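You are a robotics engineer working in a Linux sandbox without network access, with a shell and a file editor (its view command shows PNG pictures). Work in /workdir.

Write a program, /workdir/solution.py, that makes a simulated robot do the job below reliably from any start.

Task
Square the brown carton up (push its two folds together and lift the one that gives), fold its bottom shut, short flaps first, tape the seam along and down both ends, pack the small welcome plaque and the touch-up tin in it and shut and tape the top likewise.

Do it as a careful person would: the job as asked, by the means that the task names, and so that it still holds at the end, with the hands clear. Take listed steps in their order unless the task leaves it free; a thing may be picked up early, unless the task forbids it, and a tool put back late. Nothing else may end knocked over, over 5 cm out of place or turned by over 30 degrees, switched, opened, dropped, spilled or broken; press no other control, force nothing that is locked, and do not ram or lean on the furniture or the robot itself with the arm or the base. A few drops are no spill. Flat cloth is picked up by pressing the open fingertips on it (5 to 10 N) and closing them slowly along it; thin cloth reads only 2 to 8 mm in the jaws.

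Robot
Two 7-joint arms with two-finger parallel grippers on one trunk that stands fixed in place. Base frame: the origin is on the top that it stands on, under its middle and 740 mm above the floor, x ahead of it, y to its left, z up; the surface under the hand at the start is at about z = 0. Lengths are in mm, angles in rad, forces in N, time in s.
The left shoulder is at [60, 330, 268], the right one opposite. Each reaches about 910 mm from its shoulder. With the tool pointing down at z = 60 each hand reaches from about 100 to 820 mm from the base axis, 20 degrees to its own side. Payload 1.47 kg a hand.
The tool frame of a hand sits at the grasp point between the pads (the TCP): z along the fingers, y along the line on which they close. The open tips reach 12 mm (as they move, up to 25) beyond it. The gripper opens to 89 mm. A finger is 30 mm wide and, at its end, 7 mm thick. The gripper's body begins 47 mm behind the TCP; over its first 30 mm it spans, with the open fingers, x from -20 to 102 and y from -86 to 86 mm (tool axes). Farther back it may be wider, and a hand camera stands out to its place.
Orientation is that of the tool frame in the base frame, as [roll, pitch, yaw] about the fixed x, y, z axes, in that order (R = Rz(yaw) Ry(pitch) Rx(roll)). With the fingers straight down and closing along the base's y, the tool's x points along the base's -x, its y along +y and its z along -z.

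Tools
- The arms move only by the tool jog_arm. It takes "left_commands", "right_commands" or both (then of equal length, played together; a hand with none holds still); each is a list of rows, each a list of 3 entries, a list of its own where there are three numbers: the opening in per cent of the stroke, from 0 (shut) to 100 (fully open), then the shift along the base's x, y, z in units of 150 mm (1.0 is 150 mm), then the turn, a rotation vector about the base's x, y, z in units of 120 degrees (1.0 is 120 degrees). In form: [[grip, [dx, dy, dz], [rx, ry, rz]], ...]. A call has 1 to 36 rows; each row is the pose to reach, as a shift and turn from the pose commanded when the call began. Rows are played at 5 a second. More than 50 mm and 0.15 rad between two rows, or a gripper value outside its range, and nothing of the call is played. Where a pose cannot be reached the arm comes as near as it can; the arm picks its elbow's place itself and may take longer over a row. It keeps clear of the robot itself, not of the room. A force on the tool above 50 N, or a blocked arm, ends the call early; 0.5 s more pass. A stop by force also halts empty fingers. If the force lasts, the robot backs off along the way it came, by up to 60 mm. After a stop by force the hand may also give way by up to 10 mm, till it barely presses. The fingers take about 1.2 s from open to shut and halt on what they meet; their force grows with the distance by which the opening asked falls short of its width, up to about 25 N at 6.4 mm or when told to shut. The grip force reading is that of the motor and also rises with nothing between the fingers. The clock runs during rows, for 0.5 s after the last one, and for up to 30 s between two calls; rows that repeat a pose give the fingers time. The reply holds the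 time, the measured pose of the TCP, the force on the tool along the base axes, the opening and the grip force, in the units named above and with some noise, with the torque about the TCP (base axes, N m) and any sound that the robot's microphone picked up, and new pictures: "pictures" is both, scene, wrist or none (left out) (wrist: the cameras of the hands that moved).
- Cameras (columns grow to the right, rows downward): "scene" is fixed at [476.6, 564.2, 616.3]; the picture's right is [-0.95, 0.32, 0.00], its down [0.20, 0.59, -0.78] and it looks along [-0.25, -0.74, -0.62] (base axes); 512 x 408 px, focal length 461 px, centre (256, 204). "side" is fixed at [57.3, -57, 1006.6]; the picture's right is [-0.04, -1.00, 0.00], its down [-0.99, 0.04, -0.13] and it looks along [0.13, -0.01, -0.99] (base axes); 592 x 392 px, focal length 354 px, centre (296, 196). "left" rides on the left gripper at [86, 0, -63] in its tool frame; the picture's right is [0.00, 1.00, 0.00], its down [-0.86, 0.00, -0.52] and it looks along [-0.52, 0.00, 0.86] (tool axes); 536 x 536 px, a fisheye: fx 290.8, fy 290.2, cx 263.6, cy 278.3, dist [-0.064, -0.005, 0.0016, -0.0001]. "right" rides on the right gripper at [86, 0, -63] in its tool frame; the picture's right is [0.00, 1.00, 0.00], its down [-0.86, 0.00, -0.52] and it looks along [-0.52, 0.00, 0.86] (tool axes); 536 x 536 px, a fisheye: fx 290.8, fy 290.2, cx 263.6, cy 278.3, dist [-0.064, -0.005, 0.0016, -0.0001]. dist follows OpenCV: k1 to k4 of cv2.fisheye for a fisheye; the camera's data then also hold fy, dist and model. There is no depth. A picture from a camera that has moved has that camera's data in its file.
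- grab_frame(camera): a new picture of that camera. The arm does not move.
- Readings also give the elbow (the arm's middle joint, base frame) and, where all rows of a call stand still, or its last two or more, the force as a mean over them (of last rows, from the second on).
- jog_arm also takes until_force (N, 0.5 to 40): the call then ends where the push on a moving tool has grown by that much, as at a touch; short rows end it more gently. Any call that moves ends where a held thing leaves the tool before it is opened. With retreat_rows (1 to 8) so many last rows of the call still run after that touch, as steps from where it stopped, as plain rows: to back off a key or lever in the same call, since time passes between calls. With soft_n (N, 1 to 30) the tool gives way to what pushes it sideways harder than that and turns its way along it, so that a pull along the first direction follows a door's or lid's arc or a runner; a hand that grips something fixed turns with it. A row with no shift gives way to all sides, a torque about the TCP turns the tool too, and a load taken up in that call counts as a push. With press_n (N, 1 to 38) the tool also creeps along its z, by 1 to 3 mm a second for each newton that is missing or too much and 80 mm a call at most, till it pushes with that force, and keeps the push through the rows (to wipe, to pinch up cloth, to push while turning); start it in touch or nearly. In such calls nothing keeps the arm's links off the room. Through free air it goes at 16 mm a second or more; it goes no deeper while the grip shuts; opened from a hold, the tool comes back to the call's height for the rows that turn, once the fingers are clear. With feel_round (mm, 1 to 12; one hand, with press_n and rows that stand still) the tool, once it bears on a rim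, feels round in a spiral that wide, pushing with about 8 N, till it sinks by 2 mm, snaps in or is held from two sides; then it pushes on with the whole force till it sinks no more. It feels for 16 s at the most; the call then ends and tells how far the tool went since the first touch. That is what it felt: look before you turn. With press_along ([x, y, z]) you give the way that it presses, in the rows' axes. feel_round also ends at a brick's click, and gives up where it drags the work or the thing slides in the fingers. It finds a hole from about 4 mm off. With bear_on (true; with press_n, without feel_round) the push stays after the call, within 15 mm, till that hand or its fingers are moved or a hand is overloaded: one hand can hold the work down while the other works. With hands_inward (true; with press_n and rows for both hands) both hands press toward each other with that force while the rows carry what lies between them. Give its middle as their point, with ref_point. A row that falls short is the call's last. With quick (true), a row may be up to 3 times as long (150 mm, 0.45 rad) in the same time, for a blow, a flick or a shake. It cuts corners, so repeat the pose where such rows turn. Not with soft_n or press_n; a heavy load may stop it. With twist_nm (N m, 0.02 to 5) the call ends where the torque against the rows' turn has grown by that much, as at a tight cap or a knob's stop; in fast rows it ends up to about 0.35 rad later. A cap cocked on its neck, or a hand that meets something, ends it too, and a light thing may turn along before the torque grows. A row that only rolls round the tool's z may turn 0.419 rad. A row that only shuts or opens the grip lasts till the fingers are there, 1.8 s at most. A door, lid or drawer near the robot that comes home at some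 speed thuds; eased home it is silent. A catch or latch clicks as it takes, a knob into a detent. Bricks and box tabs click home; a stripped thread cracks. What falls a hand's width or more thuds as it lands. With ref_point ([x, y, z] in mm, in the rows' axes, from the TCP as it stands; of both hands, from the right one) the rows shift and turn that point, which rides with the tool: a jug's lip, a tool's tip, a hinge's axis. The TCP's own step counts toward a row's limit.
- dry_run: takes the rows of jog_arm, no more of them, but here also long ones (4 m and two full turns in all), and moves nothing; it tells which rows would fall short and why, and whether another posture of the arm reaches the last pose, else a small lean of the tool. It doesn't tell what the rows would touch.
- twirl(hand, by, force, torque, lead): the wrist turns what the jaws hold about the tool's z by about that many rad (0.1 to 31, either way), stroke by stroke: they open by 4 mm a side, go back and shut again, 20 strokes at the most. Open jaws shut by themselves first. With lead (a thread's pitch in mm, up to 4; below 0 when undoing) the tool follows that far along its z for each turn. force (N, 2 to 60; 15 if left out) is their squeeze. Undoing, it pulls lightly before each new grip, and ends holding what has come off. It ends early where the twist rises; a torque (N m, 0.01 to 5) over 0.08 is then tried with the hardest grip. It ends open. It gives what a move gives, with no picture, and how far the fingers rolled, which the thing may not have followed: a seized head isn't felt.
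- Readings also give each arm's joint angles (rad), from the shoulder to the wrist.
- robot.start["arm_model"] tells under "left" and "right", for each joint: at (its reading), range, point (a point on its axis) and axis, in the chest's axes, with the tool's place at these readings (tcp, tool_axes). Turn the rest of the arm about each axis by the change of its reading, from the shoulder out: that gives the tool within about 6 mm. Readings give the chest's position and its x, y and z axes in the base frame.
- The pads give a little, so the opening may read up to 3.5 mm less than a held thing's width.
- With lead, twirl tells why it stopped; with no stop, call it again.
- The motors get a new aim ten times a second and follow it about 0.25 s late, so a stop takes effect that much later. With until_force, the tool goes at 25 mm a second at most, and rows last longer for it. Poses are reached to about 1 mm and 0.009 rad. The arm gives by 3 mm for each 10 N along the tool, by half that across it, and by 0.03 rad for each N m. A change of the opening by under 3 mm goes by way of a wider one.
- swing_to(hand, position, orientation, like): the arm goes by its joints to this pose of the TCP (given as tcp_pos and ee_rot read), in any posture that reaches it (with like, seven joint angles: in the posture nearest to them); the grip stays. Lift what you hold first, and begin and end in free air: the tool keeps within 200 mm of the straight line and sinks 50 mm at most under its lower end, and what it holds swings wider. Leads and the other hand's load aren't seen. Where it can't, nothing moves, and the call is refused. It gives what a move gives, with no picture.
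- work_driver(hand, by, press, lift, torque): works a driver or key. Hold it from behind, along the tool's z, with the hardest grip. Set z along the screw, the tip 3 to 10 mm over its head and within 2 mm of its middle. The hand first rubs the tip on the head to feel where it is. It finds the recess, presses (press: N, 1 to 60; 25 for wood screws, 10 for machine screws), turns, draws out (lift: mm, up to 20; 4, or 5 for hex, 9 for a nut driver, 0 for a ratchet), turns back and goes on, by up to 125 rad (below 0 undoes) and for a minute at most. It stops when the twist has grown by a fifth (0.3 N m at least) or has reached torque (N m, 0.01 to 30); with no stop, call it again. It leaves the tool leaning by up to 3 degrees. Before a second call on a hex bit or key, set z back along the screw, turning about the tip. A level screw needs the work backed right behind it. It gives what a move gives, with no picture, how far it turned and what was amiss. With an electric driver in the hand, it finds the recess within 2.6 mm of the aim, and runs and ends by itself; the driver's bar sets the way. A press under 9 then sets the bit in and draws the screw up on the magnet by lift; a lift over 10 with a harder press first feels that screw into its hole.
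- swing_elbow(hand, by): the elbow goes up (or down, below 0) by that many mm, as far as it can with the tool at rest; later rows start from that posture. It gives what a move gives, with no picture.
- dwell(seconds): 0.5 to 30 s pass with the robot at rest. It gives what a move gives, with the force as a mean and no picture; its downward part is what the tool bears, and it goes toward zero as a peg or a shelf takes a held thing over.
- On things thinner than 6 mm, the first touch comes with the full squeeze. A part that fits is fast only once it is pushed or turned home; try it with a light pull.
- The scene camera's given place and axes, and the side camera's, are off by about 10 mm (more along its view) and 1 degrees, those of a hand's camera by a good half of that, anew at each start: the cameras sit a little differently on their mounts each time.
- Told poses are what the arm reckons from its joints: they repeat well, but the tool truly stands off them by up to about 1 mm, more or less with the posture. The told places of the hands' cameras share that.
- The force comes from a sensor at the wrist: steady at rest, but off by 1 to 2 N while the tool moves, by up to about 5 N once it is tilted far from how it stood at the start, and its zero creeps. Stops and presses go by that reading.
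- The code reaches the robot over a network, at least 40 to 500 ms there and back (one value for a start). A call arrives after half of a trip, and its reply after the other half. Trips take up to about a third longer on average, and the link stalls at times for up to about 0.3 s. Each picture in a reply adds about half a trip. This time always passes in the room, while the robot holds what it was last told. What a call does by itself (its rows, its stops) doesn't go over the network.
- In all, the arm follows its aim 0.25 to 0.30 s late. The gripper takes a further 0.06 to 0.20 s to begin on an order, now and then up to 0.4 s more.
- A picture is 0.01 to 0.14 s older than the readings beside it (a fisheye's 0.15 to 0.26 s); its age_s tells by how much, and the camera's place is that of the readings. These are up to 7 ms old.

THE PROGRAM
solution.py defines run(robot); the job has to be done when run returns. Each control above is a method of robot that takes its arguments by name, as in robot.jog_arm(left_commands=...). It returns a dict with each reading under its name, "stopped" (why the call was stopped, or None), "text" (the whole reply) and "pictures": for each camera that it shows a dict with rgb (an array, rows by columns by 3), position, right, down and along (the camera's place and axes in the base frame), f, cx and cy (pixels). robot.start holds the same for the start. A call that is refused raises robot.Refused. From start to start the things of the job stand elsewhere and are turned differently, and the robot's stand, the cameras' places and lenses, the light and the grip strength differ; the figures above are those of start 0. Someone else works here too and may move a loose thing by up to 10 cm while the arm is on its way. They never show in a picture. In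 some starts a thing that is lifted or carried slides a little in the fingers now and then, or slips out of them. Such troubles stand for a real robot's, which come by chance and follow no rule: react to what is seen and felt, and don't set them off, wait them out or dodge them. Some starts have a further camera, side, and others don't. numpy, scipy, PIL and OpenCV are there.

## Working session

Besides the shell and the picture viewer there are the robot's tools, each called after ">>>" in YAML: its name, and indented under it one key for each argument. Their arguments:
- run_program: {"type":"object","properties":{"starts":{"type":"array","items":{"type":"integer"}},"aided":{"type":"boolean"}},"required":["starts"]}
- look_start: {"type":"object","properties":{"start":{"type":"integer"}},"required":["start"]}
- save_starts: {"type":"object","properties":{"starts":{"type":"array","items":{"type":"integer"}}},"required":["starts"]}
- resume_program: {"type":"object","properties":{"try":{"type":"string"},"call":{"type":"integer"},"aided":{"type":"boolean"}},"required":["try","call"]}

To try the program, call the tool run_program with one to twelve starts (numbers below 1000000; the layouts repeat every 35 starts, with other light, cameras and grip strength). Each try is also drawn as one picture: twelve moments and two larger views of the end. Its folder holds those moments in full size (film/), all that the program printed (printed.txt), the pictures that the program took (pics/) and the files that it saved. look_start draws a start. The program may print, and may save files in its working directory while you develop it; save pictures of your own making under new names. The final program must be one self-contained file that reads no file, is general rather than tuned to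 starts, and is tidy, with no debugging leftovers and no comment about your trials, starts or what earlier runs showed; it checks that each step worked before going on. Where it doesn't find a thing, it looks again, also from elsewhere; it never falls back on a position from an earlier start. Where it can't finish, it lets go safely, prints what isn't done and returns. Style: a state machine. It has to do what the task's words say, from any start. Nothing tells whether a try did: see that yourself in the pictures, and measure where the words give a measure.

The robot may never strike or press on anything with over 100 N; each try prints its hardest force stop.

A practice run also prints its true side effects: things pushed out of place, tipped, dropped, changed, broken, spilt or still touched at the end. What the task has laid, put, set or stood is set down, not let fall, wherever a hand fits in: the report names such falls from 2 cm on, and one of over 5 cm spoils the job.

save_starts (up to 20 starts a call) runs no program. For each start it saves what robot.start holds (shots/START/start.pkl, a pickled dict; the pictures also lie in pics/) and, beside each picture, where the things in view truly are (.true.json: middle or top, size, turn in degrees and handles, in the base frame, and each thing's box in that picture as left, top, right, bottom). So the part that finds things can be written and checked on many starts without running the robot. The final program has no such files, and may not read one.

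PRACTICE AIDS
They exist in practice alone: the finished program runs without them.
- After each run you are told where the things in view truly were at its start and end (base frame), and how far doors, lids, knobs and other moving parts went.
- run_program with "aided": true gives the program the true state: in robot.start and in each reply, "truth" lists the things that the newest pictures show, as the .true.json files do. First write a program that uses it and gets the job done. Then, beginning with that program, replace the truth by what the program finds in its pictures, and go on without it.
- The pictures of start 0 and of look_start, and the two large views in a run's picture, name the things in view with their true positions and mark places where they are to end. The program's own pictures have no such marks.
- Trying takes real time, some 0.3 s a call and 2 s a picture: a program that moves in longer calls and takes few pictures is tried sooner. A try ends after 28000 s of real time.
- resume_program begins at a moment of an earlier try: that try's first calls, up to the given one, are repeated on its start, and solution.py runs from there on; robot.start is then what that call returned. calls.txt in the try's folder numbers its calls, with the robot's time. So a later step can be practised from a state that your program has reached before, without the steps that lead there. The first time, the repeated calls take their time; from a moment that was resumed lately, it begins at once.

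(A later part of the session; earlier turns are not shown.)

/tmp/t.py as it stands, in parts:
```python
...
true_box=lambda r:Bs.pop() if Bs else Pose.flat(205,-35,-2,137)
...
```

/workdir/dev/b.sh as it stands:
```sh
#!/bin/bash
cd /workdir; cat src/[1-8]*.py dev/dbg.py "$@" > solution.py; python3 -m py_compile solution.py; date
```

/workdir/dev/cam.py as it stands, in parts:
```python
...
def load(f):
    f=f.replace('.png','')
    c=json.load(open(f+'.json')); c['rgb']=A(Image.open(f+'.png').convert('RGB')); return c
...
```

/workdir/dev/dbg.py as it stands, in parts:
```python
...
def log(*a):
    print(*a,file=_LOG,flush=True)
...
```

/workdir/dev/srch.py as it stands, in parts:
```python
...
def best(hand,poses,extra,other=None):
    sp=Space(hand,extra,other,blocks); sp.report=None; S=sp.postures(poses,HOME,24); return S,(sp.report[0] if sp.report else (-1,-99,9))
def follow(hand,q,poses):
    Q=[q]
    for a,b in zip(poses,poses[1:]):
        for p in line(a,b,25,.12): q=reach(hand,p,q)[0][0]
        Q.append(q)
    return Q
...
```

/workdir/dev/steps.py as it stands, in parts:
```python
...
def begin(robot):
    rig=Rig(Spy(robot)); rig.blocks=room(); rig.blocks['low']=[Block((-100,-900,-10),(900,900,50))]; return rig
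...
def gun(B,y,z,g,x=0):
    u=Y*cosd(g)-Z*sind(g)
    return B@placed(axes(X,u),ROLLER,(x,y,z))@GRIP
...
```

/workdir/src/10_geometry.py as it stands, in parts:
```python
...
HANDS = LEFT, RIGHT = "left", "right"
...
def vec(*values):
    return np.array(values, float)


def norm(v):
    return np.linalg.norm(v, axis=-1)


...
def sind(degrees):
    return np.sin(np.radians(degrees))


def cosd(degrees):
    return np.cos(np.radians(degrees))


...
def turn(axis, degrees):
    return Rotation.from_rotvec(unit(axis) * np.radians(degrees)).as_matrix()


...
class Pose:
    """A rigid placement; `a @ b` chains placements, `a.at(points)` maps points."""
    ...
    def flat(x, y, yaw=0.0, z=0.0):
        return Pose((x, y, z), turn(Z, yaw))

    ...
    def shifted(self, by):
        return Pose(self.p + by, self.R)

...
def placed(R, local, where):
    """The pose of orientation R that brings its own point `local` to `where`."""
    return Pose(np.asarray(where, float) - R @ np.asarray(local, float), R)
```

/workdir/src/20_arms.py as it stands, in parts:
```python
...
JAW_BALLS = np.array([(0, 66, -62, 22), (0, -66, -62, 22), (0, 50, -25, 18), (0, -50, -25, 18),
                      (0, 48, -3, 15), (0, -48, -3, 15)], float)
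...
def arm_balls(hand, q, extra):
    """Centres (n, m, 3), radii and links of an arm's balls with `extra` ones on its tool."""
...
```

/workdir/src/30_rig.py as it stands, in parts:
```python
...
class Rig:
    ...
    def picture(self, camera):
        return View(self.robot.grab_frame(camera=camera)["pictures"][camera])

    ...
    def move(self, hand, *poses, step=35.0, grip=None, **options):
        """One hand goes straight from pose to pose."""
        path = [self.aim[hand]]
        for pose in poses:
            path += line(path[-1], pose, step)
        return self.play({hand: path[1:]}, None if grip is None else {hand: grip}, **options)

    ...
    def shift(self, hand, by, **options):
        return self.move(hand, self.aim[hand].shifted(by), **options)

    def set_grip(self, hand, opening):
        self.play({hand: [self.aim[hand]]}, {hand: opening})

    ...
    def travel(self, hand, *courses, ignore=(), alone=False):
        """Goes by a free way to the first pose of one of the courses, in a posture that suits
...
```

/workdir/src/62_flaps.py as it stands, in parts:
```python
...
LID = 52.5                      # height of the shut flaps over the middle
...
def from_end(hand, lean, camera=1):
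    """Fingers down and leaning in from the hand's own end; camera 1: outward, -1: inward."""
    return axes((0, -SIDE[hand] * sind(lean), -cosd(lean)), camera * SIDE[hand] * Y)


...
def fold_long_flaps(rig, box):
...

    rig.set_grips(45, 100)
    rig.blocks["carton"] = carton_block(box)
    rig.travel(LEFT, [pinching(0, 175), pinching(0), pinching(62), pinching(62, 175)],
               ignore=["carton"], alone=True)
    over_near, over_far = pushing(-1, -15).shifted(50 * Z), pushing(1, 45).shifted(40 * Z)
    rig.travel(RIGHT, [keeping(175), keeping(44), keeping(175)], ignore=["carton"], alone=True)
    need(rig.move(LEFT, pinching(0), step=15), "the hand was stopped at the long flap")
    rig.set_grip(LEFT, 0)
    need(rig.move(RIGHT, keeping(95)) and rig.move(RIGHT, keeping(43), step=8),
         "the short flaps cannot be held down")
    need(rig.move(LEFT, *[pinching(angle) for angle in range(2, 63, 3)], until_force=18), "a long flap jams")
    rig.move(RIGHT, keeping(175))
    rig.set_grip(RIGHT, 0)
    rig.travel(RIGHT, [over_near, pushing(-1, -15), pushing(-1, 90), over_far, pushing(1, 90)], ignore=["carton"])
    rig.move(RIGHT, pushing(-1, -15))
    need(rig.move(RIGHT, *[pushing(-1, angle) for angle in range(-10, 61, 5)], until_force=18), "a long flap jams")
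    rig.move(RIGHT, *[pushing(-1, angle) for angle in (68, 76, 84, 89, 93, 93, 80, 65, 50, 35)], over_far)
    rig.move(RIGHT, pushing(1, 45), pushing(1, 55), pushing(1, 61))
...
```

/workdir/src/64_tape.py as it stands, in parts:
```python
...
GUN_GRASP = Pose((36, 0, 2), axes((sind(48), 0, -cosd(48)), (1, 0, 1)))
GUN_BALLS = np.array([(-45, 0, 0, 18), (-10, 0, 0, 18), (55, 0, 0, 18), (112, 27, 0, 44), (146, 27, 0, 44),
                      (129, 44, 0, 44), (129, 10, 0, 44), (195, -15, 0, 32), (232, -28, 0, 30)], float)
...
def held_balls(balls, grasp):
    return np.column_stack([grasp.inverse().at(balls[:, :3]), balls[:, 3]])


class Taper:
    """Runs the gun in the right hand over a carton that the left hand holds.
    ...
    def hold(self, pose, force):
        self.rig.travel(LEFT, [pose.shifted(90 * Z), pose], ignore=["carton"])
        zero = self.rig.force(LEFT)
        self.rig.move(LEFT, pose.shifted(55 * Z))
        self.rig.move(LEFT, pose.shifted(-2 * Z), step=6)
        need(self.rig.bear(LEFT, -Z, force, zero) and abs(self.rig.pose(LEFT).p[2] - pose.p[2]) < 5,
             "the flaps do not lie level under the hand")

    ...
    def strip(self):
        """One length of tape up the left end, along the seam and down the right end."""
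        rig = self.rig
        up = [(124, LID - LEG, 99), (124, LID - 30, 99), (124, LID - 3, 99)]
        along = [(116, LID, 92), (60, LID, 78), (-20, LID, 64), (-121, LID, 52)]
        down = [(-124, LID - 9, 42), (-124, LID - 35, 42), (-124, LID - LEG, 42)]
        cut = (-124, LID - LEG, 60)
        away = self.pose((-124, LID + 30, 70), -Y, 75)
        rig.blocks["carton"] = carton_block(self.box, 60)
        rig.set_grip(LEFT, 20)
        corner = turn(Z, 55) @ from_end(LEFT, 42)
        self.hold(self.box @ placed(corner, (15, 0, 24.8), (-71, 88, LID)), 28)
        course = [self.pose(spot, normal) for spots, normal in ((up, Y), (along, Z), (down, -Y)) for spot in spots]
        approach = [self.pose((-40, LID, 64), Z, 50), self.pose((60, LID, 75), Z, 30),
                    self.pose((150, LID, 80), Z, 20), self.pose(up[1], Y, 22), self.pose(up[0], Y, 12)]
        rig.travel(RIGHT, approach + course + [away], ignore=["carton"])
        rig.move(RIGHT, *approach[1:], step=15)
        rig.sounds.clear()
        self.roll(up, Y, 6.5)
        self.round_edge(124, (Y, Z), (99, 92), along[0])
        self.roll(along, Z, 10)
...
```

```bash
cd /workdir && cat dev/steps.py dev/e3.py dev/room.py
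```

```text
L,Rr=HANDS
def tip_reach(width): return np.sqrt(55**2-(width/2-8.6)**2)-30.1
TIP=np.array([(x,y,24.2) for x in(-15,15) for y in(-6,6)])
def park(rig):
    for name,goal,z,yaws,offs in (('small welcome plaque',Pose.flat(560,255,0),26,(0,180),(0,35,-35,60,-60)),('touch-up tin',Pose.flat(410,275),32,range(0,360,45),(0,))):
        T=true_thing(rig,name); T.p[2]=0; rig.set_grip(L,82)
        G=[placed(turn(Z,y)@turn(Y,l)@axes(-Z,X),(0,0,22),(o,0,z-22+15*abs(sind(l)))) for o in offs for l in (0,20,-20) for y in yaws]
        g=G[rig.travel(L,*[[(T@g).shifted(80*Z),T@g] for g in G],ignore=['low'])]
        rig.move(L,T@g); rig.set_grip(L,0); rig.grip[L]=45; rig.shift(L,80*Z)
        O=[goal@Pose.flat(0,0,y)@g for y in yaws]
        o=O[rig.travel(L,*[[o.shifted(80*Z),o] for o in O],ignore=['low'])]
        rig.move(L,o,step=20); rig.set_grip(L,82); rig.shift(L,80*Z)
def drag(rig):
    DL=turn(Y,10)@axes([0,-sind(15),-cosd(15)],Y); DR=turn(Y,15)@axes([0,sind(15),-cosd(15)],-Y)
    def hands(C,z): return {L:C@placed(DL,(15,0,24.2),(35,100,z[0])),Rr:C@placed(DR,(15,0,24.2),(40,-100,z[1]))}
    G=Pose.flat(218,20,0); rig.move_both(rig.aim,grips={L:0,Rr:0})
    for k in range(3):
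        C=flat_carton(rig); w,a=C.gap(G)
        if w<10 and a<.05: break
        for h in HANDS: rig.travel(h,[hands(c,z)[h] for c,z in((C,(80,80)),(C,(0,0)),(G,(0,0)))],ignore=['low'],alone=True)
        rig.move_both(hands(C,(20,24))); rig.move_both(hands(C,(2,7)),step=5)
        n=int(max(w,a*200)/8)+1
        rig.play({h:[hands(C.toward(G,k/n),(2,7))[h] for k in range(1,n+1)] for h in HANDS})
        rig.move_both(hands(G,(80,80)))
def square(rig):
    C=flat_carton(rig); rig.move_both(rig.aim,grips={L:0,Rr:100})
    R=turn(X,20)@turn(Y,12)@axes(-Z,X)
    def left(t,z,y=120):
        P=placed(turn(Y,10)@axes([0,-sind(t),-cosd(t)],Y),(-15,0,24.2),(0,y,0))
        return C@P.shifted(Z*(z-P.at(TIP)[:,2].min()))
    EDGE=(13,44.4,12)
    def right(y,z): return C@placed(R,EDGE,(0,y,z))
    rig.travel(L,[left(4,80,132),left(4,1),left(37,1),left(37,60,260)],ignore=['low'],alone=True)
    rig.travel(Rr,[right(-305,80),right(-305,5),right(-240,125),right(-90,180),right(20,100)],ignore=['low'],alone=True)
    rig.move_both({L:left(4,8,132),Rr:right(-305,12)})
    rig.move_both({L:left(4,-2.5,132),Rr:right(-305,0)},step=3)
    zl=rig.pose(L).at(TIP)[:,2].min(); zr=rig.pose(Rr).at(EDGE)[2]-2.4; log('z',zl,zr)
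    rig.move_both({L:left(4,zl+.7,132),Rr:right(-305,zr+10.5)})
    y0=-289; rig.move_both({L:left(4,zl+.7),Rr:right(y0,zr+10.5)},step=4)
    def fold(t,lift=3):
        d=vec(0,-240-170*cosd(t),170*sind(t)); d*=1-np.interp(t,(2,2.5,12,20,30,45,90),(0,15,14,8,4,1,-3))/norm(d)
        d=turn(X,-min(lift,(t-2)/5))@d
        return right(y0+410+d[1],d[2]+zr+4.5)
    def over(t): return right(-122-170*cosd(t),170*sind(t)+np.interp(t,(100,140),(5,8)))
    for T in ((2.1,2.2,2.3,2.4,2.5,3,3.5,4,5,6),range(8,21,2),range(23,105,3)):
        rig.play({Rr:[fold(t,np.interp(t,(70,104),(2,-.5))) for t in T],L:[left(4+max(0,t-40)*.52,zl+.7) for t in T]})
    rig.move_both({Rr:over(107).shifted(-2*Z),L:left(37,1,124)},step=3)
    rig.move(L,left(37,3,135),left(37,60,290))
    rig.move(Rr,*[over(t) for t in np.linspace(107,137,11)],step=12)
    rig.move(Rr,*[over(t).shifted(Z*np.interp(t,(90,125),(3,0))) for t in np.linspace(137,80,14)],over(80).shifted((0,-30,60)))
def hold(hand,B,ph,al,gap=0,off=(0,0,0)):
    s=SIDE[hand]
    return B@placed(turn(Y,ph)@axes([0,-s*cosd(al),-sind(al)],Z),(0,0,23.2),vec(*off)+Y*s*(124+gap+15*abs(sind(al))))
def carry(rig,keys,step=20):
    paths={h:[] for h in HANDS}
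    for a,b in zip(keys,keys[1:]):
        n=max(len(line(hold(h,*a),hold(h,*b),step,.1)) for h in HANDS)
        for k in range(1,n+1):
            s=k/n
            for h in HANDS: paths[h].append(hold(h,a[0].toward(b[0],s),*[np.array(u)*(1-s)+np.array(v)*s for u,v in zip(a[1:],b[1:])]))
    return rig.play(paths)
def stand(rig):
    rig.picture('scene'); rig.move_both(rig.aim,grips={L:50,Rr:50}); B=true_box(rig.reply)
    rig.blocks['box']=[Block((-137,-124,-89),(137,124,89),B)]
    K=[(B,225,-15,25),(B,225,-15,-3),(Pose.flat(232,10,0,175),225,-15,-3),(Pose.flat(235,0,0,180),270,-15,-3),(Pose.flat(245,0,0,170),315,-15,-3),(Pose.flat(245,0,0,137),315,-15,-3),(Pose.flat(245,0,0,137),315,-15,25)]
    for h in HANDS: rig.travel(h,[hold(h,*k) for k in K],ignore=['box','low'],alone=True)
    carry(rig,K[:2],5); carry(rig,K[1:3]); carry(rig,K[2:5]); rig.picture('scene'); carry(rig,K[4:6],8); carry(rig,K[5:],5)
    rig.picture('scene')
def begin(robot):
    rig=Rig(Spy(robot)); rig.blocks=room(); rig.blocks['low']=[Block((-100,-900,-10),(900,900,50))]; return rig
def on_flap0(B,R,hinge,out,phi,r=58,shift=(0,0,0)):
    d=Z*cosd(phi)-out*sind(phi); m=out*cosd(phi)+Z*sind(phi)
    off=2-((TIP-(0,0,24.2))@R.T@m).min()
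    return B@placed(R,(0,0,24.2),hinge+r*d+off*m+shift)
def lean(h,t): s=SIDE[h]; return axes([0,-s*sind(t),-cosd(t)],s*Y)
def shorts(rig,B,deep=130,wait=3):
    P=lambda h,phi:on_flap(B,lean(h,np.interp(phi,(100,160),(15,0))),vec(0,122*SIDE[h],46.5),SIDE[h]*Y,phi)
    rig.blocks['box']=[Block((-89,-124,-140),(89,124,137),B)]
    rig.move_both(rig.aim,grips={L:0,Rr:0})
    for h in HANDS: rig.travel(h,[P(h,-25).shifted(50*Z),P(h,-25),P(h,60),P(h,deep)],ignore=['box'],alone=True)
    rig.move_both({h:P(h,-25) for h in HANDS})
    rig.play({h:[P(h,a) for a in np.arange(-15,126,5)] for h in HANDS})
    for a in range(135,deep+1,10):
        if not rig.play({h:[P(h,a-5),P(h,a)] for h in HANDS},until_force=10): break
    deep=a-10
    rig.play({h:[P(h,a) for a in np.arange(deep,49,-10)] for h in HANDS})
    rig.move_both({h:P(h,50).shifted(80*Z) for h in HANDS})
OPEN=np.array([(x,y,12) for x in(-15,15) for y in(-51,51)])
def on_long(B,R,tips,side,phi,r,y=0):
    out=side*X; d=Z*cosd(phi)-out*sind(phi); m=out*cosd(phi)+Z*sind(phi); c=tips.mean(0)
    return B@placed(R,c,vec(87*side,y,50.5)+r*d+(2-((tips-c)@R.T@m).min())*m)
def longs(rig,B):
    RF=axes([-sind(15),-sind(25),-1],Y); F=lambda phi,y=25,r=68:on_long(B,RF,TIP,1,phi,r,y)
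    RN=axes([sind(10),sind(25),-1],-Y); N=lambda phi,y=-25,r=68:on_long(B,RN,TIP,-1,phi,r,y)
    rig.blocks['box']=[Block((-89,-124,-140),(89,124,137),B)]
    rig.travel(L,[F(-15).shifted(60*Z),F(-15),F(90)],ignore=['box'],alone=True)
    rig.travel(Rr,[N(-15).shifted(60*Z),N(-15),N(90)],ignore=['box'],alone=True)
    def go(A,**kw): return rig.play({L:[F(a,np.interp(a,(20,70),(10,40)),np.interp(a,(20,70),(68,50))) for a in A],Rr:[N(a,-np.interp(a,(20,70),(10,40)),np.interp(a,(20,70),(68,50))) for a in A]},**kw)
    go([-15])
    for A in (range(-10,16,5),range(20,31,5),range(35,61,5)):
        if not go(A,until_force=15): raise Trouble('jam')
    go(range(65,93,3)); rig.picture('scene'); go(range(80,30,-10))
    rig.move_both({L:F(40,120).shifted(70*Z),Rr:N(40,-120).shifted(70*Z)}); rig.picture('scene')
GRIP=Pose((30,0,2),axes([sind(45),0,-cosd(45)],[1,0,1]))
GUN=np.array([(-45,0,0,18),(-10,0,0,18),(55,0,0,18),(112,27,0,44),(146,27,0,44),(129,44,0,44),(129,10,0,44),(195,-15,0,32),(232,-28,0,30)],float)

def take_gun(rig):
    G=true_thing(rig,'red tape gun'); rig.set_grip(Rr,60); T=G@GRIP
    rig.travel(Rr,[T.shifted(90*Z),T]); rig.move(Rr,T,step=20); rig.set_grip(Rr,0); rig.shift(Rr,120*Z,step=15)
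    armed(rig); log('gun',G.p,G.yaw)
def armed(rig): rig.grip[Rr]=0; rig.load[Rr]=np.column_stack([GRIP.inverse().at(GUN[:,:3]),GUN[:,3]])
def gun(B,y,z,g,x=0):
    u=Y*cosd(g)-Z*sind(g)
    return B@placed(axes(X,u),ROLLER,(x,y,z))@GRIP
def shift_box(rig,G):
    rig.move_both(rig.aim,grips={L:100,Rr:100}); B=true_box(rig.reply)
    rig.blocks['box']=[Block((-89,-124,-140),(89,124,120),B)]
    P=lambda h,B,gap:B@placed(lean(h,33),(-15,0,12),(0,SIDE[h]*(124+gap),25))
    for h in HANDS: rig.travel(h,[P(h,B,30).shifted(60*Z),P(h,B,30),P(h,B,0),P(h,G,0),P(h,G,30)],ignore=['box','low'],alone=True)
    rig.move_both({h:P(h,B,25) for h in HANDS}); rig.move_both({h:P(h,B,-2) for h in HANDS},step=5)
    rig.play({h:[P(h,B.toward(G,k/14).shifted(6*Z),-2) for k in range(15)]+[P(h,G,-2)] for h in HANDS})
    rig.move_both({h:P(h,G,30) for h in HANDS},step=10); rig.move_both({h:P(h,G,30).shifted(80*Z) for h in HANDS})
def take(rig):
    rig.set_grip(RIGHT,56); T=Pose.flat(74,-599,0,29)@GUN_GRASP
    rig.travel(RIGHT,[T.shifted(90*Z),T]); rig.move(RIGHT,T,step=20); rig.set_grip(RIGHT,0); rig.shift(RIGHT,120*Z,step=15)
    rig.load[RIGHT]=held_balls(GUN_BALLS,GUN_GRASP)
def run(robot):
    rig=begin(robot); del rig.blocks['low']; B=true_box(rig.reply)
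    log('LONG'); fold_long_flaps(rig,B); G=Pose.flat(205,-35,-2,137)
    log('SLIDE'); slide_carton(rig,true_box(rig.reply),G,118); take(rig)
    log('TACK'); t=Taper(rig,true_box(rig.reply),GUN_GRASP); t.tack(); rig.picture('left')
    log('STRIP',t.felt)
    try: t.strip()
    finally: log(t.felt); rig.picture('left'); rig.picture('right'); rig.picture('scene')
def room(side=1):
    lean=lambda x:Pose((x,0,0),turn(Y,29.5))
    F=Pose() if side>0 else Pose.flat(295,0,180)
    return {'room':[Block((455,-900,375),(900,10,620),F),Block((465,-900,920),(900,150,1200),F),Block((700,-900,0),(900,900,1200),F),Block((-900,-900,0),(900,-700 if side>0 else -760,1200),F)],
     'leaflet':[Block((0,-480,0),(200,y,305),F@lean(x)) for x,y in ((348,75),(440,190))]}
```

```bash
cd /workdir && cat dev/dbg.py dev/mock.py dev/srch.py dev/l.py dev/v.py; cat /tmp/t.py; cat /tmp/s.py
```

```text
# ---- development only
import time as _time, pickle, warnings; warnings.simplefilter('ignore')
np.set_printoptions(precision=2,suppress=True,linewidth=200)
_LOG=open('log.txt','w')
def log(*a):
    print(*a,file=_LOG,flush=True)
def thing(r,name):
    for t in r.get('truth',[]):
        if t['name']==name: return t
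def ang(r):
    o={}
    for t in r.get('truth',[]):
        if 'now' in t: o[''.join(w[0] for w in t['name'].split()[2:]).replace('bf','B').replace('tf','T')]=t['now']
    w=[o.pop(k) if k!='bw' else 180-o.pop(k) for k in ('lw','rw','bw') if k in o]
    try:
        K,_=true_K(r); e=Rotation.from_matrix(K.R).as_euler('YXZ'.lower(),degrees=True); ks=f" K{[round(v) for v in K.p]} p{e[0]:.0f} r{e[1]:.0f} y{e[2]:.0f}"
    except Exception: ks=''
    return (f'W={w[0]:.0f} ' if w else '')+' '.join(f'{k}={v:.0f}' for k,v in sorted(o.items(),key=lambda kv:kv[0][1:]+kv[0]) if abs(v)>2.5)+ks
class Spy:
    def __init__(s,robot): s._r=robot; s.start=robot.start; s.Refused=robot.Refused; s.n=0; s.last=robot.start
    def __getattr__(s,name):
        def f(**kw):
            s.n+=1
            try: r=getattr(s._r,name)(**kw)
            except s.Refused as e:
                log(s.n,name,'REFUSED',e,'##',kw.get('hand'),kw.get('like')); s.n-=1; raise
            s.last=r
            if 'clock' not in r or 'left_tcp_pos' not in r: log(s.n,name,kw.get('camera',''),'' if name=='grab_frame' else r['text'][:200]); return r
            hs=[h for h in HANDS if h+'_commands' in kw or kw.get('hand')==h] or HANDS
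            ex=[l for l in r['text'].split('\n') if not l.startswith(('left_','right_','chest','clock','stops so','truth')) and 'joints allow' not in l and 'picture' not in l]
            ex=' !! '+' | '.join(ex).replace('out of reach, approached as far as the arm can','OOR').replace(' (1 is at the shoulder)','').replace('the force on the tool changed by as much as was asked; the commanded pose now lies on the row\'s line, as far along as the tool got','touch') if ex else ''
            log(s.n,name[:5],r['clock'],*[f"{h[0].upper()}{[round(v) for v in r[h+'_tcp_pos']]} F{[round(v,1) for v in r.get(h+'_mean force',r[h+'_force'])]} w{r[h+'_gripper_width']:.0f}".replace(', ',',') for h in hs],ang(r).replace(', ',','),ex,'##',*[r[h+'_joint angles'] for h in hs],*[r[h+'_wrist_torque'] for h in hs])
            return r
        return f
def flat_carton(rig):
    c=thing(rig.reply,'brown carton')
    if c: return Pose.flat(*c['centre'][:2],c['yaw']+90)
    c=thing(rig.reply,'brown carton inside'); return Pose.flat(*c['top'][:2],c['yaw']+90)@Pose((45,0,0))
def dump(rig):
    for t in rig.reply.get('truth',[]):
        if 'carton' in t['name'] and 'leaflet' not in t['name']: log('   ##',{k:v for k,v in t.items() if k not in('box','moves','shut_open')})
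def true_K(r):
    """carton frame (x bottom->top, y to left wall, z front->back) at the middle of the tube, and wall angle"""
    th=90
    for n,f in (('left wall',lambda a:a),('right wall',lambda a:a),('back wall',lambda a:180-a)):
        t=thing(r,'brown carton '+n)
        if t: th=f(t['now'])
    e=vec(0,-cosd(th),sind(th)); n=vec(0,sind(th),cosd(th))
    W={'front':(-85*e-2*Z,-Y,50.5),'back':(85*e+2*Z,Y,50.5),'left':(120*Y+2*n,-e,46.5),'right':(-120*Y-2*n,e,46.5)}
    P=[];D=[]
    for k,(c,ax,h) in W.items():
        t=thing(r,'brown carton'+('' if k=='front' else f' {k} wall'))
        if t:
            P.append((c,t['centre']))
            if 'axis' in t: D.append((-X,t['axis']))
        for end,s in (('top',1),('bottom',-1)):
            t=thing(r,f'brown carton {k} {end} flap')
            if t: P.append((c+s*h*X,t['pivot'])); D.append((s*ax,t['axis']))
    a,b=np.array([p[0] for p in P]),np.array([p[1] for p in P])
    A=np.vstack([a-a.mean(0)]+[60*np.array(d[0]) for d in D]); Bv=np.vstack([b-b.mean(0)]+[60*np.array(d[1]) for d in D])
    R=Rotation.align_vectors(Bv,A)[0].as_matrix()
    return Pose(b.mean(0)-R@a.mean(0),R),th
def true_box(r):
    K,th=true_K(r); y=K.R[:,1]*np.sign(K.R[1,1])
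    return Pose.flat(K.p[0],K.p[1],np.degrees(np.arctan2(-y[0],y[1])),K.p[2])
def true_thing(rig,name):
    for cam in (None,'side','scene','left','right'):
        if cam: rig.robot.grab_frame(camera=cam); rig.rest()
        t=thing(rig.reply,name)
        if t: return Pose.flat(*(t['handles'][0] if 'handles' in t else t['centre'])[:2],t['yaw'],t['centre'][2])
exec(open('/workdir/dev/off.py').read())
def log(*a): print(*a)
class Mock:
    """kinematic stand-in for the robot: reports reach, joint room and arm-arm / room clearance"""
    class Refused(Exception): pass
    def __init__(s,qL=(0.222,0.339,0.459,1.562,-0.154,1.281,-2.44),qR=(1.23,-0.92,-0.674,2.244,-0.522,1.679,-2.424),quiet=True):
        s.q={'left':vec(*qL),'right':vec(*qR)}; s.w={h:88.8 for h in HANDS}; s.t=0; s.n=0; s.rig=None; s.quiet=quiet; s.start=s.reply()
    def reply(s):
        r={'stopped':None,'text':'','clock':s.t,'pictures':{}}
        for h in HANDS:
            P=tool_pose(h,s.q[h]); r.update({h+'_tcp_pos':P.p,h+'_ee_rot':Rotation.from_matrix(P.R).as_euler('xyz'),h+'_joint angles':s.q[h],h+'_gripper_width':s.w[h],h+'_force':(0,0,0)})
        return r
    def jog_arm(s,**kw):
        s.n+=1; hs=[h for h in HANDS if h+'_commands' in kw]; P0={h:tool_pose(h,s.q[h]) for h in hs}; worst={h:[9,999,999,True] for h in hs}
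        for k in range(len(kw[hs[0]+'_commands'])):
            s.t+=.2
            for h in hs:
                g,d,r=kw[h+'_commands'][k]; s.w[h]=g*.888
                q,ok=reach(h,Pose(P0[h].p+150*vec(*d),Rotation.from_rotvec(np.radians(120)*vec(*r)).as_matrix()@P0[h].R),s.q[h],12); s.q[h]=q[0]; worst[h][3]&=ok[0]
            for h in hs:
                w=worst[h]; w[0]=min(w[0],joint_room(s.q[h])); sp=s.rig.space(h,['carton','box','low'],True); w[1]=min(w[1],sp.clearance(s.q[h])[0])
                c,r,_=arm_balls(h,s.q[h],s.rig.tool_balls(h)); w[2]=min(w[2],ball_gaps(c,r,*s.rig.space(h).other)[0])
        s.t+=1
        for h,w in worst.items():
            if not s.quiet or w[0]<.15 or w[1]<10 or w[2]<15 or not w[3]:
                import traceback; fr=[f for f in traceback.extract_stack() if f.name not in('play','move','move_both','shift','jog_arm','set_grip','<module>')]
                print('  ',s.n,'/'.join(f'{f.name}:{f.lineno}' for f in fr[-2:]),h,tool_pose(h,s.q[h]).p.round(),'room %.2f clear %.0f arms %.0f'%tuple(w[:3]),'' if w[3] else 'UNREACHED')
        return s.reply()
    def swing_to(s,hand,like,**kw): s.n+=1; s.t+=2.5; s.q[hand]=vec(*like); return s.reply()
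    def dwell(s,seconds): s.t+=seconds; return s.reply()
def mock_rig(**kw):
    m=Mock(**kw); rig=Rig(m); m.rig=rig; rig.blocks=room(); rig.picture=lambda c:None; return rig
_post=Space.postures
def _p(s,poses,now,seeds=40):
    s.report=None; r=_post(s,poses,now,seeds)
    if not r and LOUD:
        print('   no posture',s.hand,s.report)
        for k,p in enumerate(poses):
            s.report=None; _post(s,[p],now); a=s.report; o=s.other; s.other=None; s.report=None; _post(s,[p],now); print('     ',k,p.p.round(),a and tuple(map(float,a[0][:2])),'alone',s.report and tuple(map(float,s.report[0][:2]))); s.other=o
    return r
Space.postures=_p; LOUD=True
exec(open('/workdir/dev/off.py').read()); exec(open('/workdir/dev/steps.py').read())
import itertools
ex=np.vstack([JAW_BALLS*vec(1,.5,1,1),np.column_stack([GRIP.inverse().at(GUN[:,:3]),GUN[:,3]])])
blocks=sum(room().values(),[])
def best(hand,poses,extra,other=None):
    sp=Space(hand,extra,other,blocks); sp.report=None; S=sp.postures(poses,HOME,24); return S,(sp.report[0] if sp.report else (-1,-99,9))
def follow(hand,q,poses):
    Q=[q]
    for a,b in zip(poses,poses[1:]):
        for p in line(a,b,25,.12): q=reach(hand,p,q)[0][0]
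        Q.append(q)
    return Q
def H(B,y,psi,t,cam=1,z=52):
    l=vec(-sind(psi),cosd(psi),0); return B@placed(axes(-l*sind(t)-Z*cosd(t),-cam*l),(-15*cam,0,12),(0,y,z))
import sys,glob,re,os,time
# l.py [run] [first] [last]
a=sys.argv[1:]; run=sorted(glob.glob('/workdir/runs/'+(a[0] if a and a[0]!='-' else '')+'*'))[-1]
if not a:
    if os.path.exists('/tmp/last') and open('/tmp/last').read()==run: print('no new run'); sys.exit()
    open('/tmp/last','w').write(run)
lines=open(run+'/log.txt').read().split('\n')
total=len(open(run+'/calls.txt').readlines()) if os.path.exists(run+'/calls.txt') else 0
ns=[int(l.split()[0]) for l in lines if re.match(r'\d+ ',l) and 'REFUSED' not in l]; off=total-max(ns+[0])
print(time.strftime('%H:%M'),run.split('/')[-1],'calls',total)
lo,hi=(int(a[1]) if len(a)>1 else 0),(int(a[2]) if len(a)>2 else 10**6)
if lo<0: lo+=total
prev=None; n=off; sw=0
for l in lines:
    l=re.sub(r' *##.*','',l)
    if not l: continue
    m=re.match(r'(\d+) (.*)',l)
    if m: n=int(m[1])+off; l=f'{n} {m[2]}'
    if not lo<=n<=hi: continue
    l=l.replace('jog_a ','').replace('-0 ','0 ').replace(' p0','').replace(' r0','').replace('grab_frame','pic')
    l=re.sub(r' F\[([^\]]*)\]',lambda m:m[0] if max(abs(float(v)) for v in m[1].split(','))>1.5 else '',l)
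    k=re.search(r'W=.*? y-?\d+',l); same=False
    if k:
        kk=k[0].replace('y-0','y0')
        if kk==prev: l=l.replace(k[0],''); same=True
        prev=kk
    if ' swing ' in l and (same or not k) and '!!' not in l: continue
    print(re.sub(' +',' ',l).replace(' w0',''))
import sys,glob; sys.path.insert(0,'/workdir/dev')
from mont import mont; from cam import *
# v.py run pattern cols scale [first last]
run=sorted(glob.glob(f'/workdir/runs/{sys.argv[1]}*'))[-1] if sys.argv[1]!='-' else sorted(glob.glob('/workdir/runs/*'))[-1]
fs=sorted(f for p in sys.argv[2].split(',') for f in glob.glob(f'{run}/pics/*{p}*.png') if '/000_' not in f)
if len(sys.argv)>5: fs=fs[int(sys.argv[5]):int(sys.argv[6]) if len(sys.argv)>6 else None]
ims=[]
if not fs: Image.new("RGB",(20,20)).save("/tmp/a.png"); print("no pictures"); sys.exit()
for f in fs:
    c=load(f); im=Image.fromarray((255*(c['rgb']/255)**.8).astype(np.uint8))
    if c['down'][2]>0.1: im=im.rotate(180)
    ims.append(im)
mont(ims,'/tmp/a.png',int(sys.argv[3]),float(sys.argv[4]),[f.split('/')[-1] for f in fs]); print(run,len(fs))
exec(open('/workdir/dev/mock.py').read()); exec(open('/workdir/dev/steps.py').read()); exec(open('/workdir/dev/e3.py').read())
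Bs=[Pose.flat(246,8,0,137)]*2
true_box=lambda r:Bs.pop() if Bs else Pose.flat(205,-35,-2,137)
def begin(r): rig=mock_rig(qL=(-.5,-.5,0,2.2,0,1.4,1)); rig.blocks['low']=[]; return rig
Rig.bear=lambda *a,**k:True; Taper.settle=lambda *a:None
def roll(s,spots,n,p):
    s.rig.sounds.append('rip'); s.rig.move(RIGHT,*[s.pose(q,n,push=p/2) for q in spots],step=10)
Taper.roll=roll
run(None)
exec(open('/workdir/dev/srch.py').read())
GRIP=GUN_GRASP
ex=np.vstack([JAW_BALLS*vec(1,.5,1,1),held_balls(GUN_BALLS,GUN_GRASP)])
for bx,by,a in ((205,-35,2),):
  RR={}
  for zc in (137,52.5):
    B=Pose.flat(bx,by,-a,zc)
    P=[gun(B,*k) for k in ((155,-8,99),(136,-8,99),(136,60,98),(116,65,95),(88,65,85),(60,65,78),(20,65,70),(-130,65,55),(-136,20,44),(-136,-8,44),(-190,60,75))]
    S,r=best(Rr,P,ex)
    Q=follow(Rr,S[0][1],P); c,rad,_=arm_balls(Rr,np.array(Q[1:7]),ex); other=(c.reshape(1,-1,3),np.tile(rad,6)); o1=(c[:3].reshape(1,-1,3),np.tile(rad,3))
    for psi,t in itertools.product((45,55,65),(25,35)):
        R=turn(Z,psi)@from_end(L,t)
        for p,o in (((-15,30,0),o1),((-15,0,0),o1),((-30,15,0),o1),((-95,100,25),other),((-85,120,25),other)):
            _,r=best(L,[B@placed(R,(15,0,12),vec(*p)+LID*Z)],JAW_BALLS,o); RR.setdefault((psi,t),[]).append(f'{r[0]:.1f}/{r[1]}')
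  for k,v in RR.items(): print(k,*v)
```

View /workdir/start0/pics/000_scene.png

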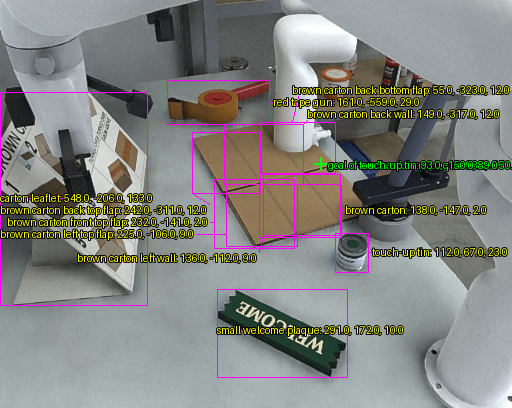

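View /workdir/start0/pics/000_side.png

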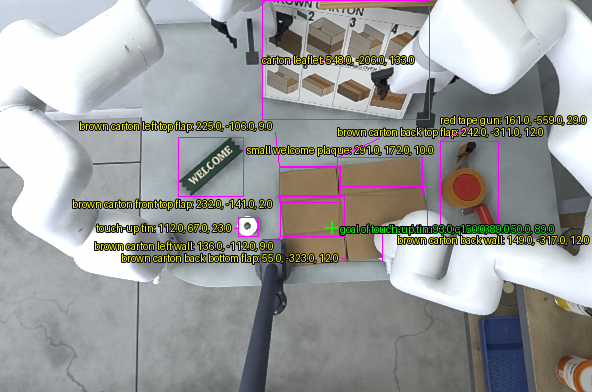

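```bash
cd /workdir && python3 dev/l.py 035 135 200 | cut -c1-220; cat dev/off.py
```

```text
16:40 035_start5 calls 172
135 312.7 L[209,48,211] F[-1.2,-2.2,11.6] w91 W=90 bB=83 fB=84 lB=89 rB=89 K[206,-34,137] p90 y-2
136 313.8 L[209,48,209] F[-0.9,-2.3,11.3] w91 W=90 bB=85 fB=86 lB=90 rB=90 K[205,-34,137] p90 y-2
137 314.9 L[209,48,207] F[-0.9,-2.6,12.1] w91 W=90 bB=88 fB=88 lB=90 rB=90 K[206,-34,137] p90 y-2
138 315.9 L[209,48,205] F[-0.8,-2.5,11.4] w91 W=90 bB=90 fB=90 lB=90 rB=90 K[206,-34,137] p90 y-2
139 317.0 L[210,48,205] F[-0.9,-2.7,15.3] w92 
144 327.0 R[203,-148,392] F[-0.2,0.3,-3.5] w22 
145 329.5 R[204,-147,378] F[-0.1,0.8,-1.8] w22 W=90 bB=90 fB=90 lB=90 rB=90 K[206,-34,136] p90 y-2 !! heard: rip | stopped in row 8 (right hand): touch
146 330.8 R[204,-148,380] F[-0.1,0.5,3.9] w22 !! heard: rip
147 331.9 R[204,-148,380] F[0.1,-0.6,5.4] w22 
148 334.9 R[202,-202,379] F[-0.5,1.3,4.4] w22 !! heard: rip
149 336.0 R[202,-202,379] F[-0.6,0.8,3.9] w22 
150 337.1 R[202,-203,378] F[-0.8,0.5,6.7] w22 
151 339.8 R[201,-237,485] F[-0.1,0.6,-3.6] w22 !! heard: snap
152 342.4 L[209,48,295] w89 W=90 bB=90 fB=90 lB=90 rB=90 K[206,-34,137] p90 y-2
153 pic left 
STRIP [ 0. 0. -1.]
154 345.0 L[209,48,295] w18 
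159 356.0 L[133,59,272] w18 
160 358.8 L[133,59,217] F[0.0,0.8,4.3] w18 W=90 bB=90 fB=90 lB=90 rB=90 K[206,-34,136] p90 y-2
161 360.1 L[132,59,217] F[0.4,2.8,15.9] w18 W=90 bB=90 fB=90 lB=90 rB=90 K[205,-34,136] p90 y-2
162 361.4 L[131,59,217] F[0.2,4.3,26.1] w18 
163 swing 363.7 R[204,-134,443] F[0.0,0.3,-4.0] w22 W=90 bB=90 fB=90 lB=90 rB=90 K[204,-34,136] p90 y-2
164 370.2 R[213,176,318] F[0.1,0.6,-3.9] w22 
165 372.9 R[214,161,318] F[0.2,0.9,-4.1] w22 W=90 bB=90 fB=90 lB=90 rB=90 K[204,-36,136] p90 y-2 !! stopped in row 9 (right hand): touch
166 374.1 R[214,162,318] F[0.1,2.1,-3.8] w22 W=90 bB=90 fB=90 lB=90 rB=90 K[188,-48,136] p90 y-10
167 375.6 R[213,158,318] F[0.5,2.8,-4.2] w22 W=90 bB=90 fB=90 lB=90 rB=90 K[183,-52,136] p90 y-13
168 377.1 R[213,153,318] F[0.7,3.0,-3.7] w22 W=90 bB=90 fB=90 lB=90 rB=90 K[176,-55,136] p90 y-16
169 378.6 R[213,148,318] F[0.4,2.7,-4.1] w22 W=90 bB=90 fB=90 lB=90 rB=90 K[167,-60,136] p90 y-20
[ 0. -21.17 -1. ]
170 pic left 
171 pic right 
172 pic scene 
import glob,time,sys
for f in sorted(glob.glob('/workdir/src/[1-8]*.py')): exec(open(f).read())
exec(open('/workdir/dev/room.py').read())
np.set_printoptions(precision=2,suppress=True,linewidth=200)
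HOME=vec(0.5,-0.5,0,2.2,0,1.4,-1)
def check(tag,hand,poses,extra=JAW_BALLS,other=None,side=1,now=HOME):
    sp=Space(hand,extra,other,sum(room(side).values(),[])); sp.report=None
    t=time.time(); S=sp.postures(poses,now); print(tag,hand,len(S),sp.report and [tuple(float(x) for x in r) for r in sp.report],S[0][1] if S else '',round(time.time()-t,1)); return S
```

```bash
cd /workdir && python3 dev/l.py 034 -45 | cut -c1-200
```

```text
16:40 034_start5 calls 177
156 342.4 R[192,-80,437] F[0.0,0.0,-3.8] w22 W=90 bB=89 fB=89 lB=91 rB=92 K[251,90,137] p90 y-20 !! heard: snap
roller -88,115,55 [ -0.8 -89.4 113.7] [ 0. 0. -0.2] [-0.28 -0.04 0. ] 22.1 ['heard: snap']
157 344.3 L[280,166,205] F[-3.2,-3.5,27.6] w91 W=90 bB=90 fB=90 lB=92 rB=92 K[252,90,137] p90 y-20
158 346.4 R[207,-66,393] F[0.0,0.4,-3.5] w22 
roller -70,70,55 [ 8.3 -70.7 69.4] [-0.1 0.4 0.1] [-0.32 -0.09 0.03] 22.1 []
159 347.7 R[207,-66,386] F[-1.1,-0.4,3.5] w22 W=90 bB=90 fB=90 lB=92 rB=92 K[252,90,136] p90 y-20 !! heard: rip
roller -70,61,55 [ 8.9 -67.6 64.7] [-0.9 -0.7 7.1] [ 0.21 -0.13 0. ] 22.1 ['heard: rip']
160 351.6 R[182,-134,373] F[-0.5,0.2,2.6] w22 !! heard: rip, rip
roller -120,61,48 [ 9.4 -117.4 64.2] [-0.5 0. 6.2] [ 0.44 -0.13 -0.01] 22.1 ['heard: rip, rip']
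161 pic left 
162 353.3 R[180,-142,368] F[-1.6,-3.5,6.0] w22 
roller -127,56,48 [ 9.7 -128.4 57.8] [-0.3 -3.8 9.6] [-0.09 -0.18 0.02] 22.1 []
163 354.8 R[179,-147,364] F[-6.9,-12.7,24.6] w22 
roller -130,45,48 [ 10.1 -129.2 56.9] [ -2.2 -14.3 28.2] [0.57 0.03 0.1 ] 22.1 []
164 356.3 R[179,-140,345] F[-0.6,-1.2,-3.8] w22 W=90 bB=90 fB=90 lB=92 rB=92 K[253,90,137] p90 y-20 !! heard: rip
roller -127,35,48 [ 7.7 -130.6 32.4] [-0.2 -1.3 -0.2] [-0.5 -0.02 0.01] 22.1 ['heard: rip']
165 357.4 R[181,-138,345] F[-1.6,-2.9,-3.1] w22 
roller -124,35,48 [ 8.9 -129.3 32.2] [-0.5 -3.3 0.5] [-0.92 -0.07 0.05] 22.1 []
166 358.4 R[182,-136,346] F[-2.0,-5.2,-3.2] w22 W=90 bB=90 fB=90 lB=92 rB=92 K[253,91,137] p90 y-20 !! heard: rip
roller -121,35,48 [ 9.1 -127.8 31.6] [-0.1 -5.6 0.4] [-1.25 -0.11 -0.01] 22.1 ['heard: rip']
167 359.5 R[182,-134,345] F[-2.5,-6.2,-3.0] w22 W=90 bB=90 fB=90 lB=92 rB=92 K[253,91,138] p90 r-1 y-20
roller -118,35,48 [ 9. -126.9 30.7] [-0.3 -6.7 0.6] [-1.44 -0.06 0.04] 22.4 []
168 362.2 R[183,-133,303] F[-1.9,-4.4,-1.7] w22 W=90 bB=90 fB=90 lB=92 rB=92 K[255,93,136] p90 y-19 !! heard: snap
roller -118,-8,48 [ 7.8 -121.8 -9.4] [-0.3 -4.8 1.9] [-0.84 0.06 0.24] 22.1 ['heard: snap']
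169 pic right 
170 364.4 R[176,-150,302] F[-0.7,0.2,-3.5] w22 
roller -137,-8,48 [ 9. -137.5 -8.5] [-0.7 -0. 0.1] [-0.3 -0.12 -0.05] 22.1 []
171 367.1 R[188,-118,326] F[0.1,0.3,-3.7] w22 
roller -142,-4,60 [ 9. -142.3 -4.4] [-0. 0.3 -0.1] [-0.26 -0.04 0.03] 22.1 []
172 369.6 R[200,-82,338] F[-0.4,0.2,-3.5] w22 
roller -146,-4,72 [ 8.2 -146.6 -3.6] [-0.4 0.1 0.1] [-0.23 -0.1 0.02] 22.1 []
173 371.5 R[205,-68,349] F[0.1,0.2,-3.9] w22 
roller -160,5,80 [ 7.7 -160.2 5.2] [ 0. 0.2 -0.3] [-0.18 -0.04 0.03] 22.1 []
174 373.6 R[198,-87,364] F[-0.1,0.5,-3.5] w22 
roller -180,20,80 [ 8.3 -180.9 20.2] [-0.3 0.4 0.1] [-0.18 -0.08 0.05] 22.1 []
175 375.1 R[192,-106,384] F[-0.2,0.3,-4.0] w22 
roller -200,40,80 [ 8. -201. 40.2] [-0.3 0.2 -0.4] [-0.15 -0.04 0.02] 22.1 []
176 376.8 R[189,-115,414] F[-0.4,0.2,-3.2] w22 
roller -210,70,80 [ 8.3 -210.3 70. ] [-0.4 0.1 0.4] [-0.15 -0.14 0.01] 22.1 []
177 pic right 
```

```bash
cd /workdir && python3 - <<'E'
s=open('src/64_tape.py').read()
a=s.index('GUN_BALLS'); b=s.index('LEG =')
s=s[:a]+'''GUN_BALLS = np.array([(-45, 0, 0, 18), (-10, 0, 0, 18), (55, 0, 0, 18), (195, -15, 0, 32), (232, -28, 0, 30)]
                     + [(129 + 31 * cosd(a), 27 + 31 * sind(a), 0, 34) for a in range(0, 360, 60)])
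'''+s[b:]
open('src/64_tape.py','w').write(s)
E
cat > /tmp/s.py <<'E'
exec(open('/workdir/dev/srch.py').read())
GRIP=GUN_GRASP
ex=np.vstack([JAW_BALLS*vec(1,.5,1,1),held_balls(GUN_BALLS,GUN_GRASP)])
for bx,by,a in ((205,-35,2),):
  RR={}
  for zc in (137,52.5):
    B=Pose.flat(bx,by,-a,zc)
    P=[gun(B,*k) for k in ((155,-8,99),(136,-8,99),(136,60,98),(116,65,92),(88,65,85),(60,65,78),(20,65,70),(-20,65,64),(-130,65,55),(-136,20,44),(-136,-8,44),(-190,60,75))]
    S,r=best(Rr,P,ex)
    Q=follow(Rr,S[0][1],P); c,rad,_=arm_balls(Rr,np.array(Q[0:8]),ex); other=(c.reshape(1,-1,3),np.tile(rad,8))
    for psi,t,cam in itertools.product((25,35,45,55),(35,45,55),(1,-1)):
        R=turn(Z,psi)@from_end(L,t,cam)
        for p in ((-62,-20,0),(-62,10,0),(-62,40,0)):
            _,r=best(L,[B@placed(R,(15*cam,0,22),vec(*p)+LID*Z)],JAW_BALLS*vec(1,.55,1,1),other); RR.setdefault((psi,t,cam),[]).append(f'{r[0]:.1f}/{r[1]}')
  for k,v in RR.items(): print(k,*v)
E
time python3 /tmp/s.py
```

```text
(25, 35, 1) 0.4/-7 0.6/-9 0.6/-9 0.5/-7 0.4/-9 0.3/-9
(25, 35, -1) 0.4/-7 0.6/-9 0.6/-9 0.4/-7 0.5/-9 0.4/-9
(25, 45, 1) 0.5/-1 0.4/-2 0.3/-3 0.4/-1 0.2/-2 0.1/-3
(25, 45, -1) 0.5/-2 0.5/-2 0.4/-3 0.4/-1 0.3/-2 0.2/-3
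(25, 55, 1) 0.3/3 0.3/0 0.2/-1 0.3/3 0.2/0 0.1/-1
(25, 55, -1) 0.4/3 0.3/0 0.2/-1 0.3/3 0.2/0 0.1/-18
(35, 35, 1) 0.3/-2 0.3/-2 0.6/-2 0.4/1 0.5/-4 0.4/-1
(35, 35, -1) 0.4/-9 0.3/-5 0.6/-9 0.4/-9 0.4/-5 0.4/-9
(35, 45, 1) 0.5/3 0.5/2 0.4/1 0.5/0 0.4/2 0.3/0
(35, 45, -1) 0.5/4 0.5/2 0.4/1 0.3/4 0.4/2 0.3/1
(35, 55, 1) 0.4/3 0.3/5 0.3/3 0.4/-1 0.3/5 0.2/3
(35, 55, -1) 0.5/3 0.4/5 0.3/3 0.4/3 0.3/5 0.2/3
(45, 35, 1) 0.5/-3 0.4/2 0.3/2 0.4/-3 0.3/2 0.4/2
(45, 35, -1) 0.5/-12 0.4/-9 0.6/-12 0.4/-12 0.5/-10 0.5/-12
(45, 45, 1) 0.4/-4 0.5/5 0.5/5 0.4/-14 0.5/5 0.4/5
(45, 45, -1) 0.4/-4 0.5/5 0.5/5 0.4/-4 0.5/5 0.4/5
(45, 55, 1) 0.6/-12 0.5/0 0.4/8 0.5/-16 0.4/0 0.3/8
(45, 55, -1) 0.5/-12 0.5/0 0.4/8 0.5/-12 0.4/0 0.3/8
(55, 35, 1) 0.5/-28 0.4/-3 0.3/5 0.4/-28 0.3/-3 0.5/0
(55, 35, -1) 0.5/-28 0.4/-14 0.3/-14 0.5/-28 0.3/-14 0.5/-14
(55, 45, 1) 0.4/-28 0.3/-6 0.6/7 0.4/-28 0.6/-6 0.5/7
(55, 45, -1) 0.4/-28 0.6/-7 0.6/7 0.6/-28 0.5/-6 0.5/7
(55, 55, 1) 0.4/-30 0.6/-16 0.5/3 0.4/-32 0.5/-16 0.5/3
(55, 55, -1) 0.6/-30 0.5/-16 0.5/3 0.5/-30 0.6/-16 0.5/3
real	0m3.479s
user	0m3.239s
sys	0m0.333s
```

```bash
cd /workdir && python3 - <<'E'
s=open('dev/dbg.py').read()
s=s.replace("if h+'_commands' in kw or kw.get('hand')==h] or HANDS","if h+'_commands' in kw or kw.get('hand')==h or norm(vec(*r[h+'_force']))>7] or HANDS")
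open('dev/dbg.py','w').write(s)
s=open('src/64_tape.py').read()
s=s.replace('''        rig.set_grip(LEFT, 20)
        corner = turn(Z, 55) @ from_end(LEFT, 42)
        self.hold(self.box @ placed(corner, (15, 0, 24.8), (-71, 88, LID)), 28)
''','''        rig.set_grip(LEFT, 0)
        self.hold(self.box @ placed(turn(Z, 48) @ from_end(LEFT, 47), (15, 0, 24.2), (-66, 32, LID)), 28)
''')
open('src/64_tape.py','w').write(s)
E
cat > dev/e3.py <<'E'
def take(rig):
    rig.set_grip(RIGHT,56); T=Pose.flat(74,-599,0,29)@GUN_GRASP
    rig.travel(RIGHT,[T.shifted(90*Z),T]); rig.move(RIGHT,T,step=20); rig.set_grip(RIGHT,0); rig.shift(RIGHT,120*Z,step=15)
    rig.load[RIGHT]=held_balls(GUN_BALLS,GUN_GRASP)
def run(robot):
    rig=begin(robot); del rig.blocks['low']; rig.grip[RIGHT]=0; rig.load[RIGHT]=held_balls(GUN_BALLS,GUN_GRASP)
    t=Taper(rig,true_box(rig.reply),GUN_GRASP); t.felt[2]=-1
    try: t.strip()
    finally: log(t.felt); rig.picture('left'); rig.picture('right'); rig.picture('scene')
E
sed -i 's/^Bs=.*/Bs=[]/' /tmp/t.py; python3 /tmp/t.py; dev/b.sh dev/room.py dev/steps.py dev/e3.py
```

```text
   5 strip:100/hold:70 left [135.   4. 272.] room 0.64 clear 7 arms 247 
   6 strip:100/hold:71 left [135.   5. 215.] room 0.49 clear 8 arms 237 
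   18 run:8/strip:115 left [135.   5. 305.] room 0.52 clear 8 arms 158 
[ 0.  0. -1.]
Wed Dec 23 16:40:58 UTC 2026
```

```bash
cd /workdir && sed -i 's/turn(Z, 48) @ from_end(LEFT, 47), (15, 0, 24.2), (-66, 32, LID)/turn(Z, 44) @ from_end(LEFT, 47), (15, 0, 24.2), (-66, 35, LID)/' src/64_tape.py && python3 /tmp/t.py; dev/b.sh dev/room.py dev/steps.py dev/e3.py
```

```text
[ 0.  0. -1.]
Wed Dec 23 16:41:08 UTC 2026
```

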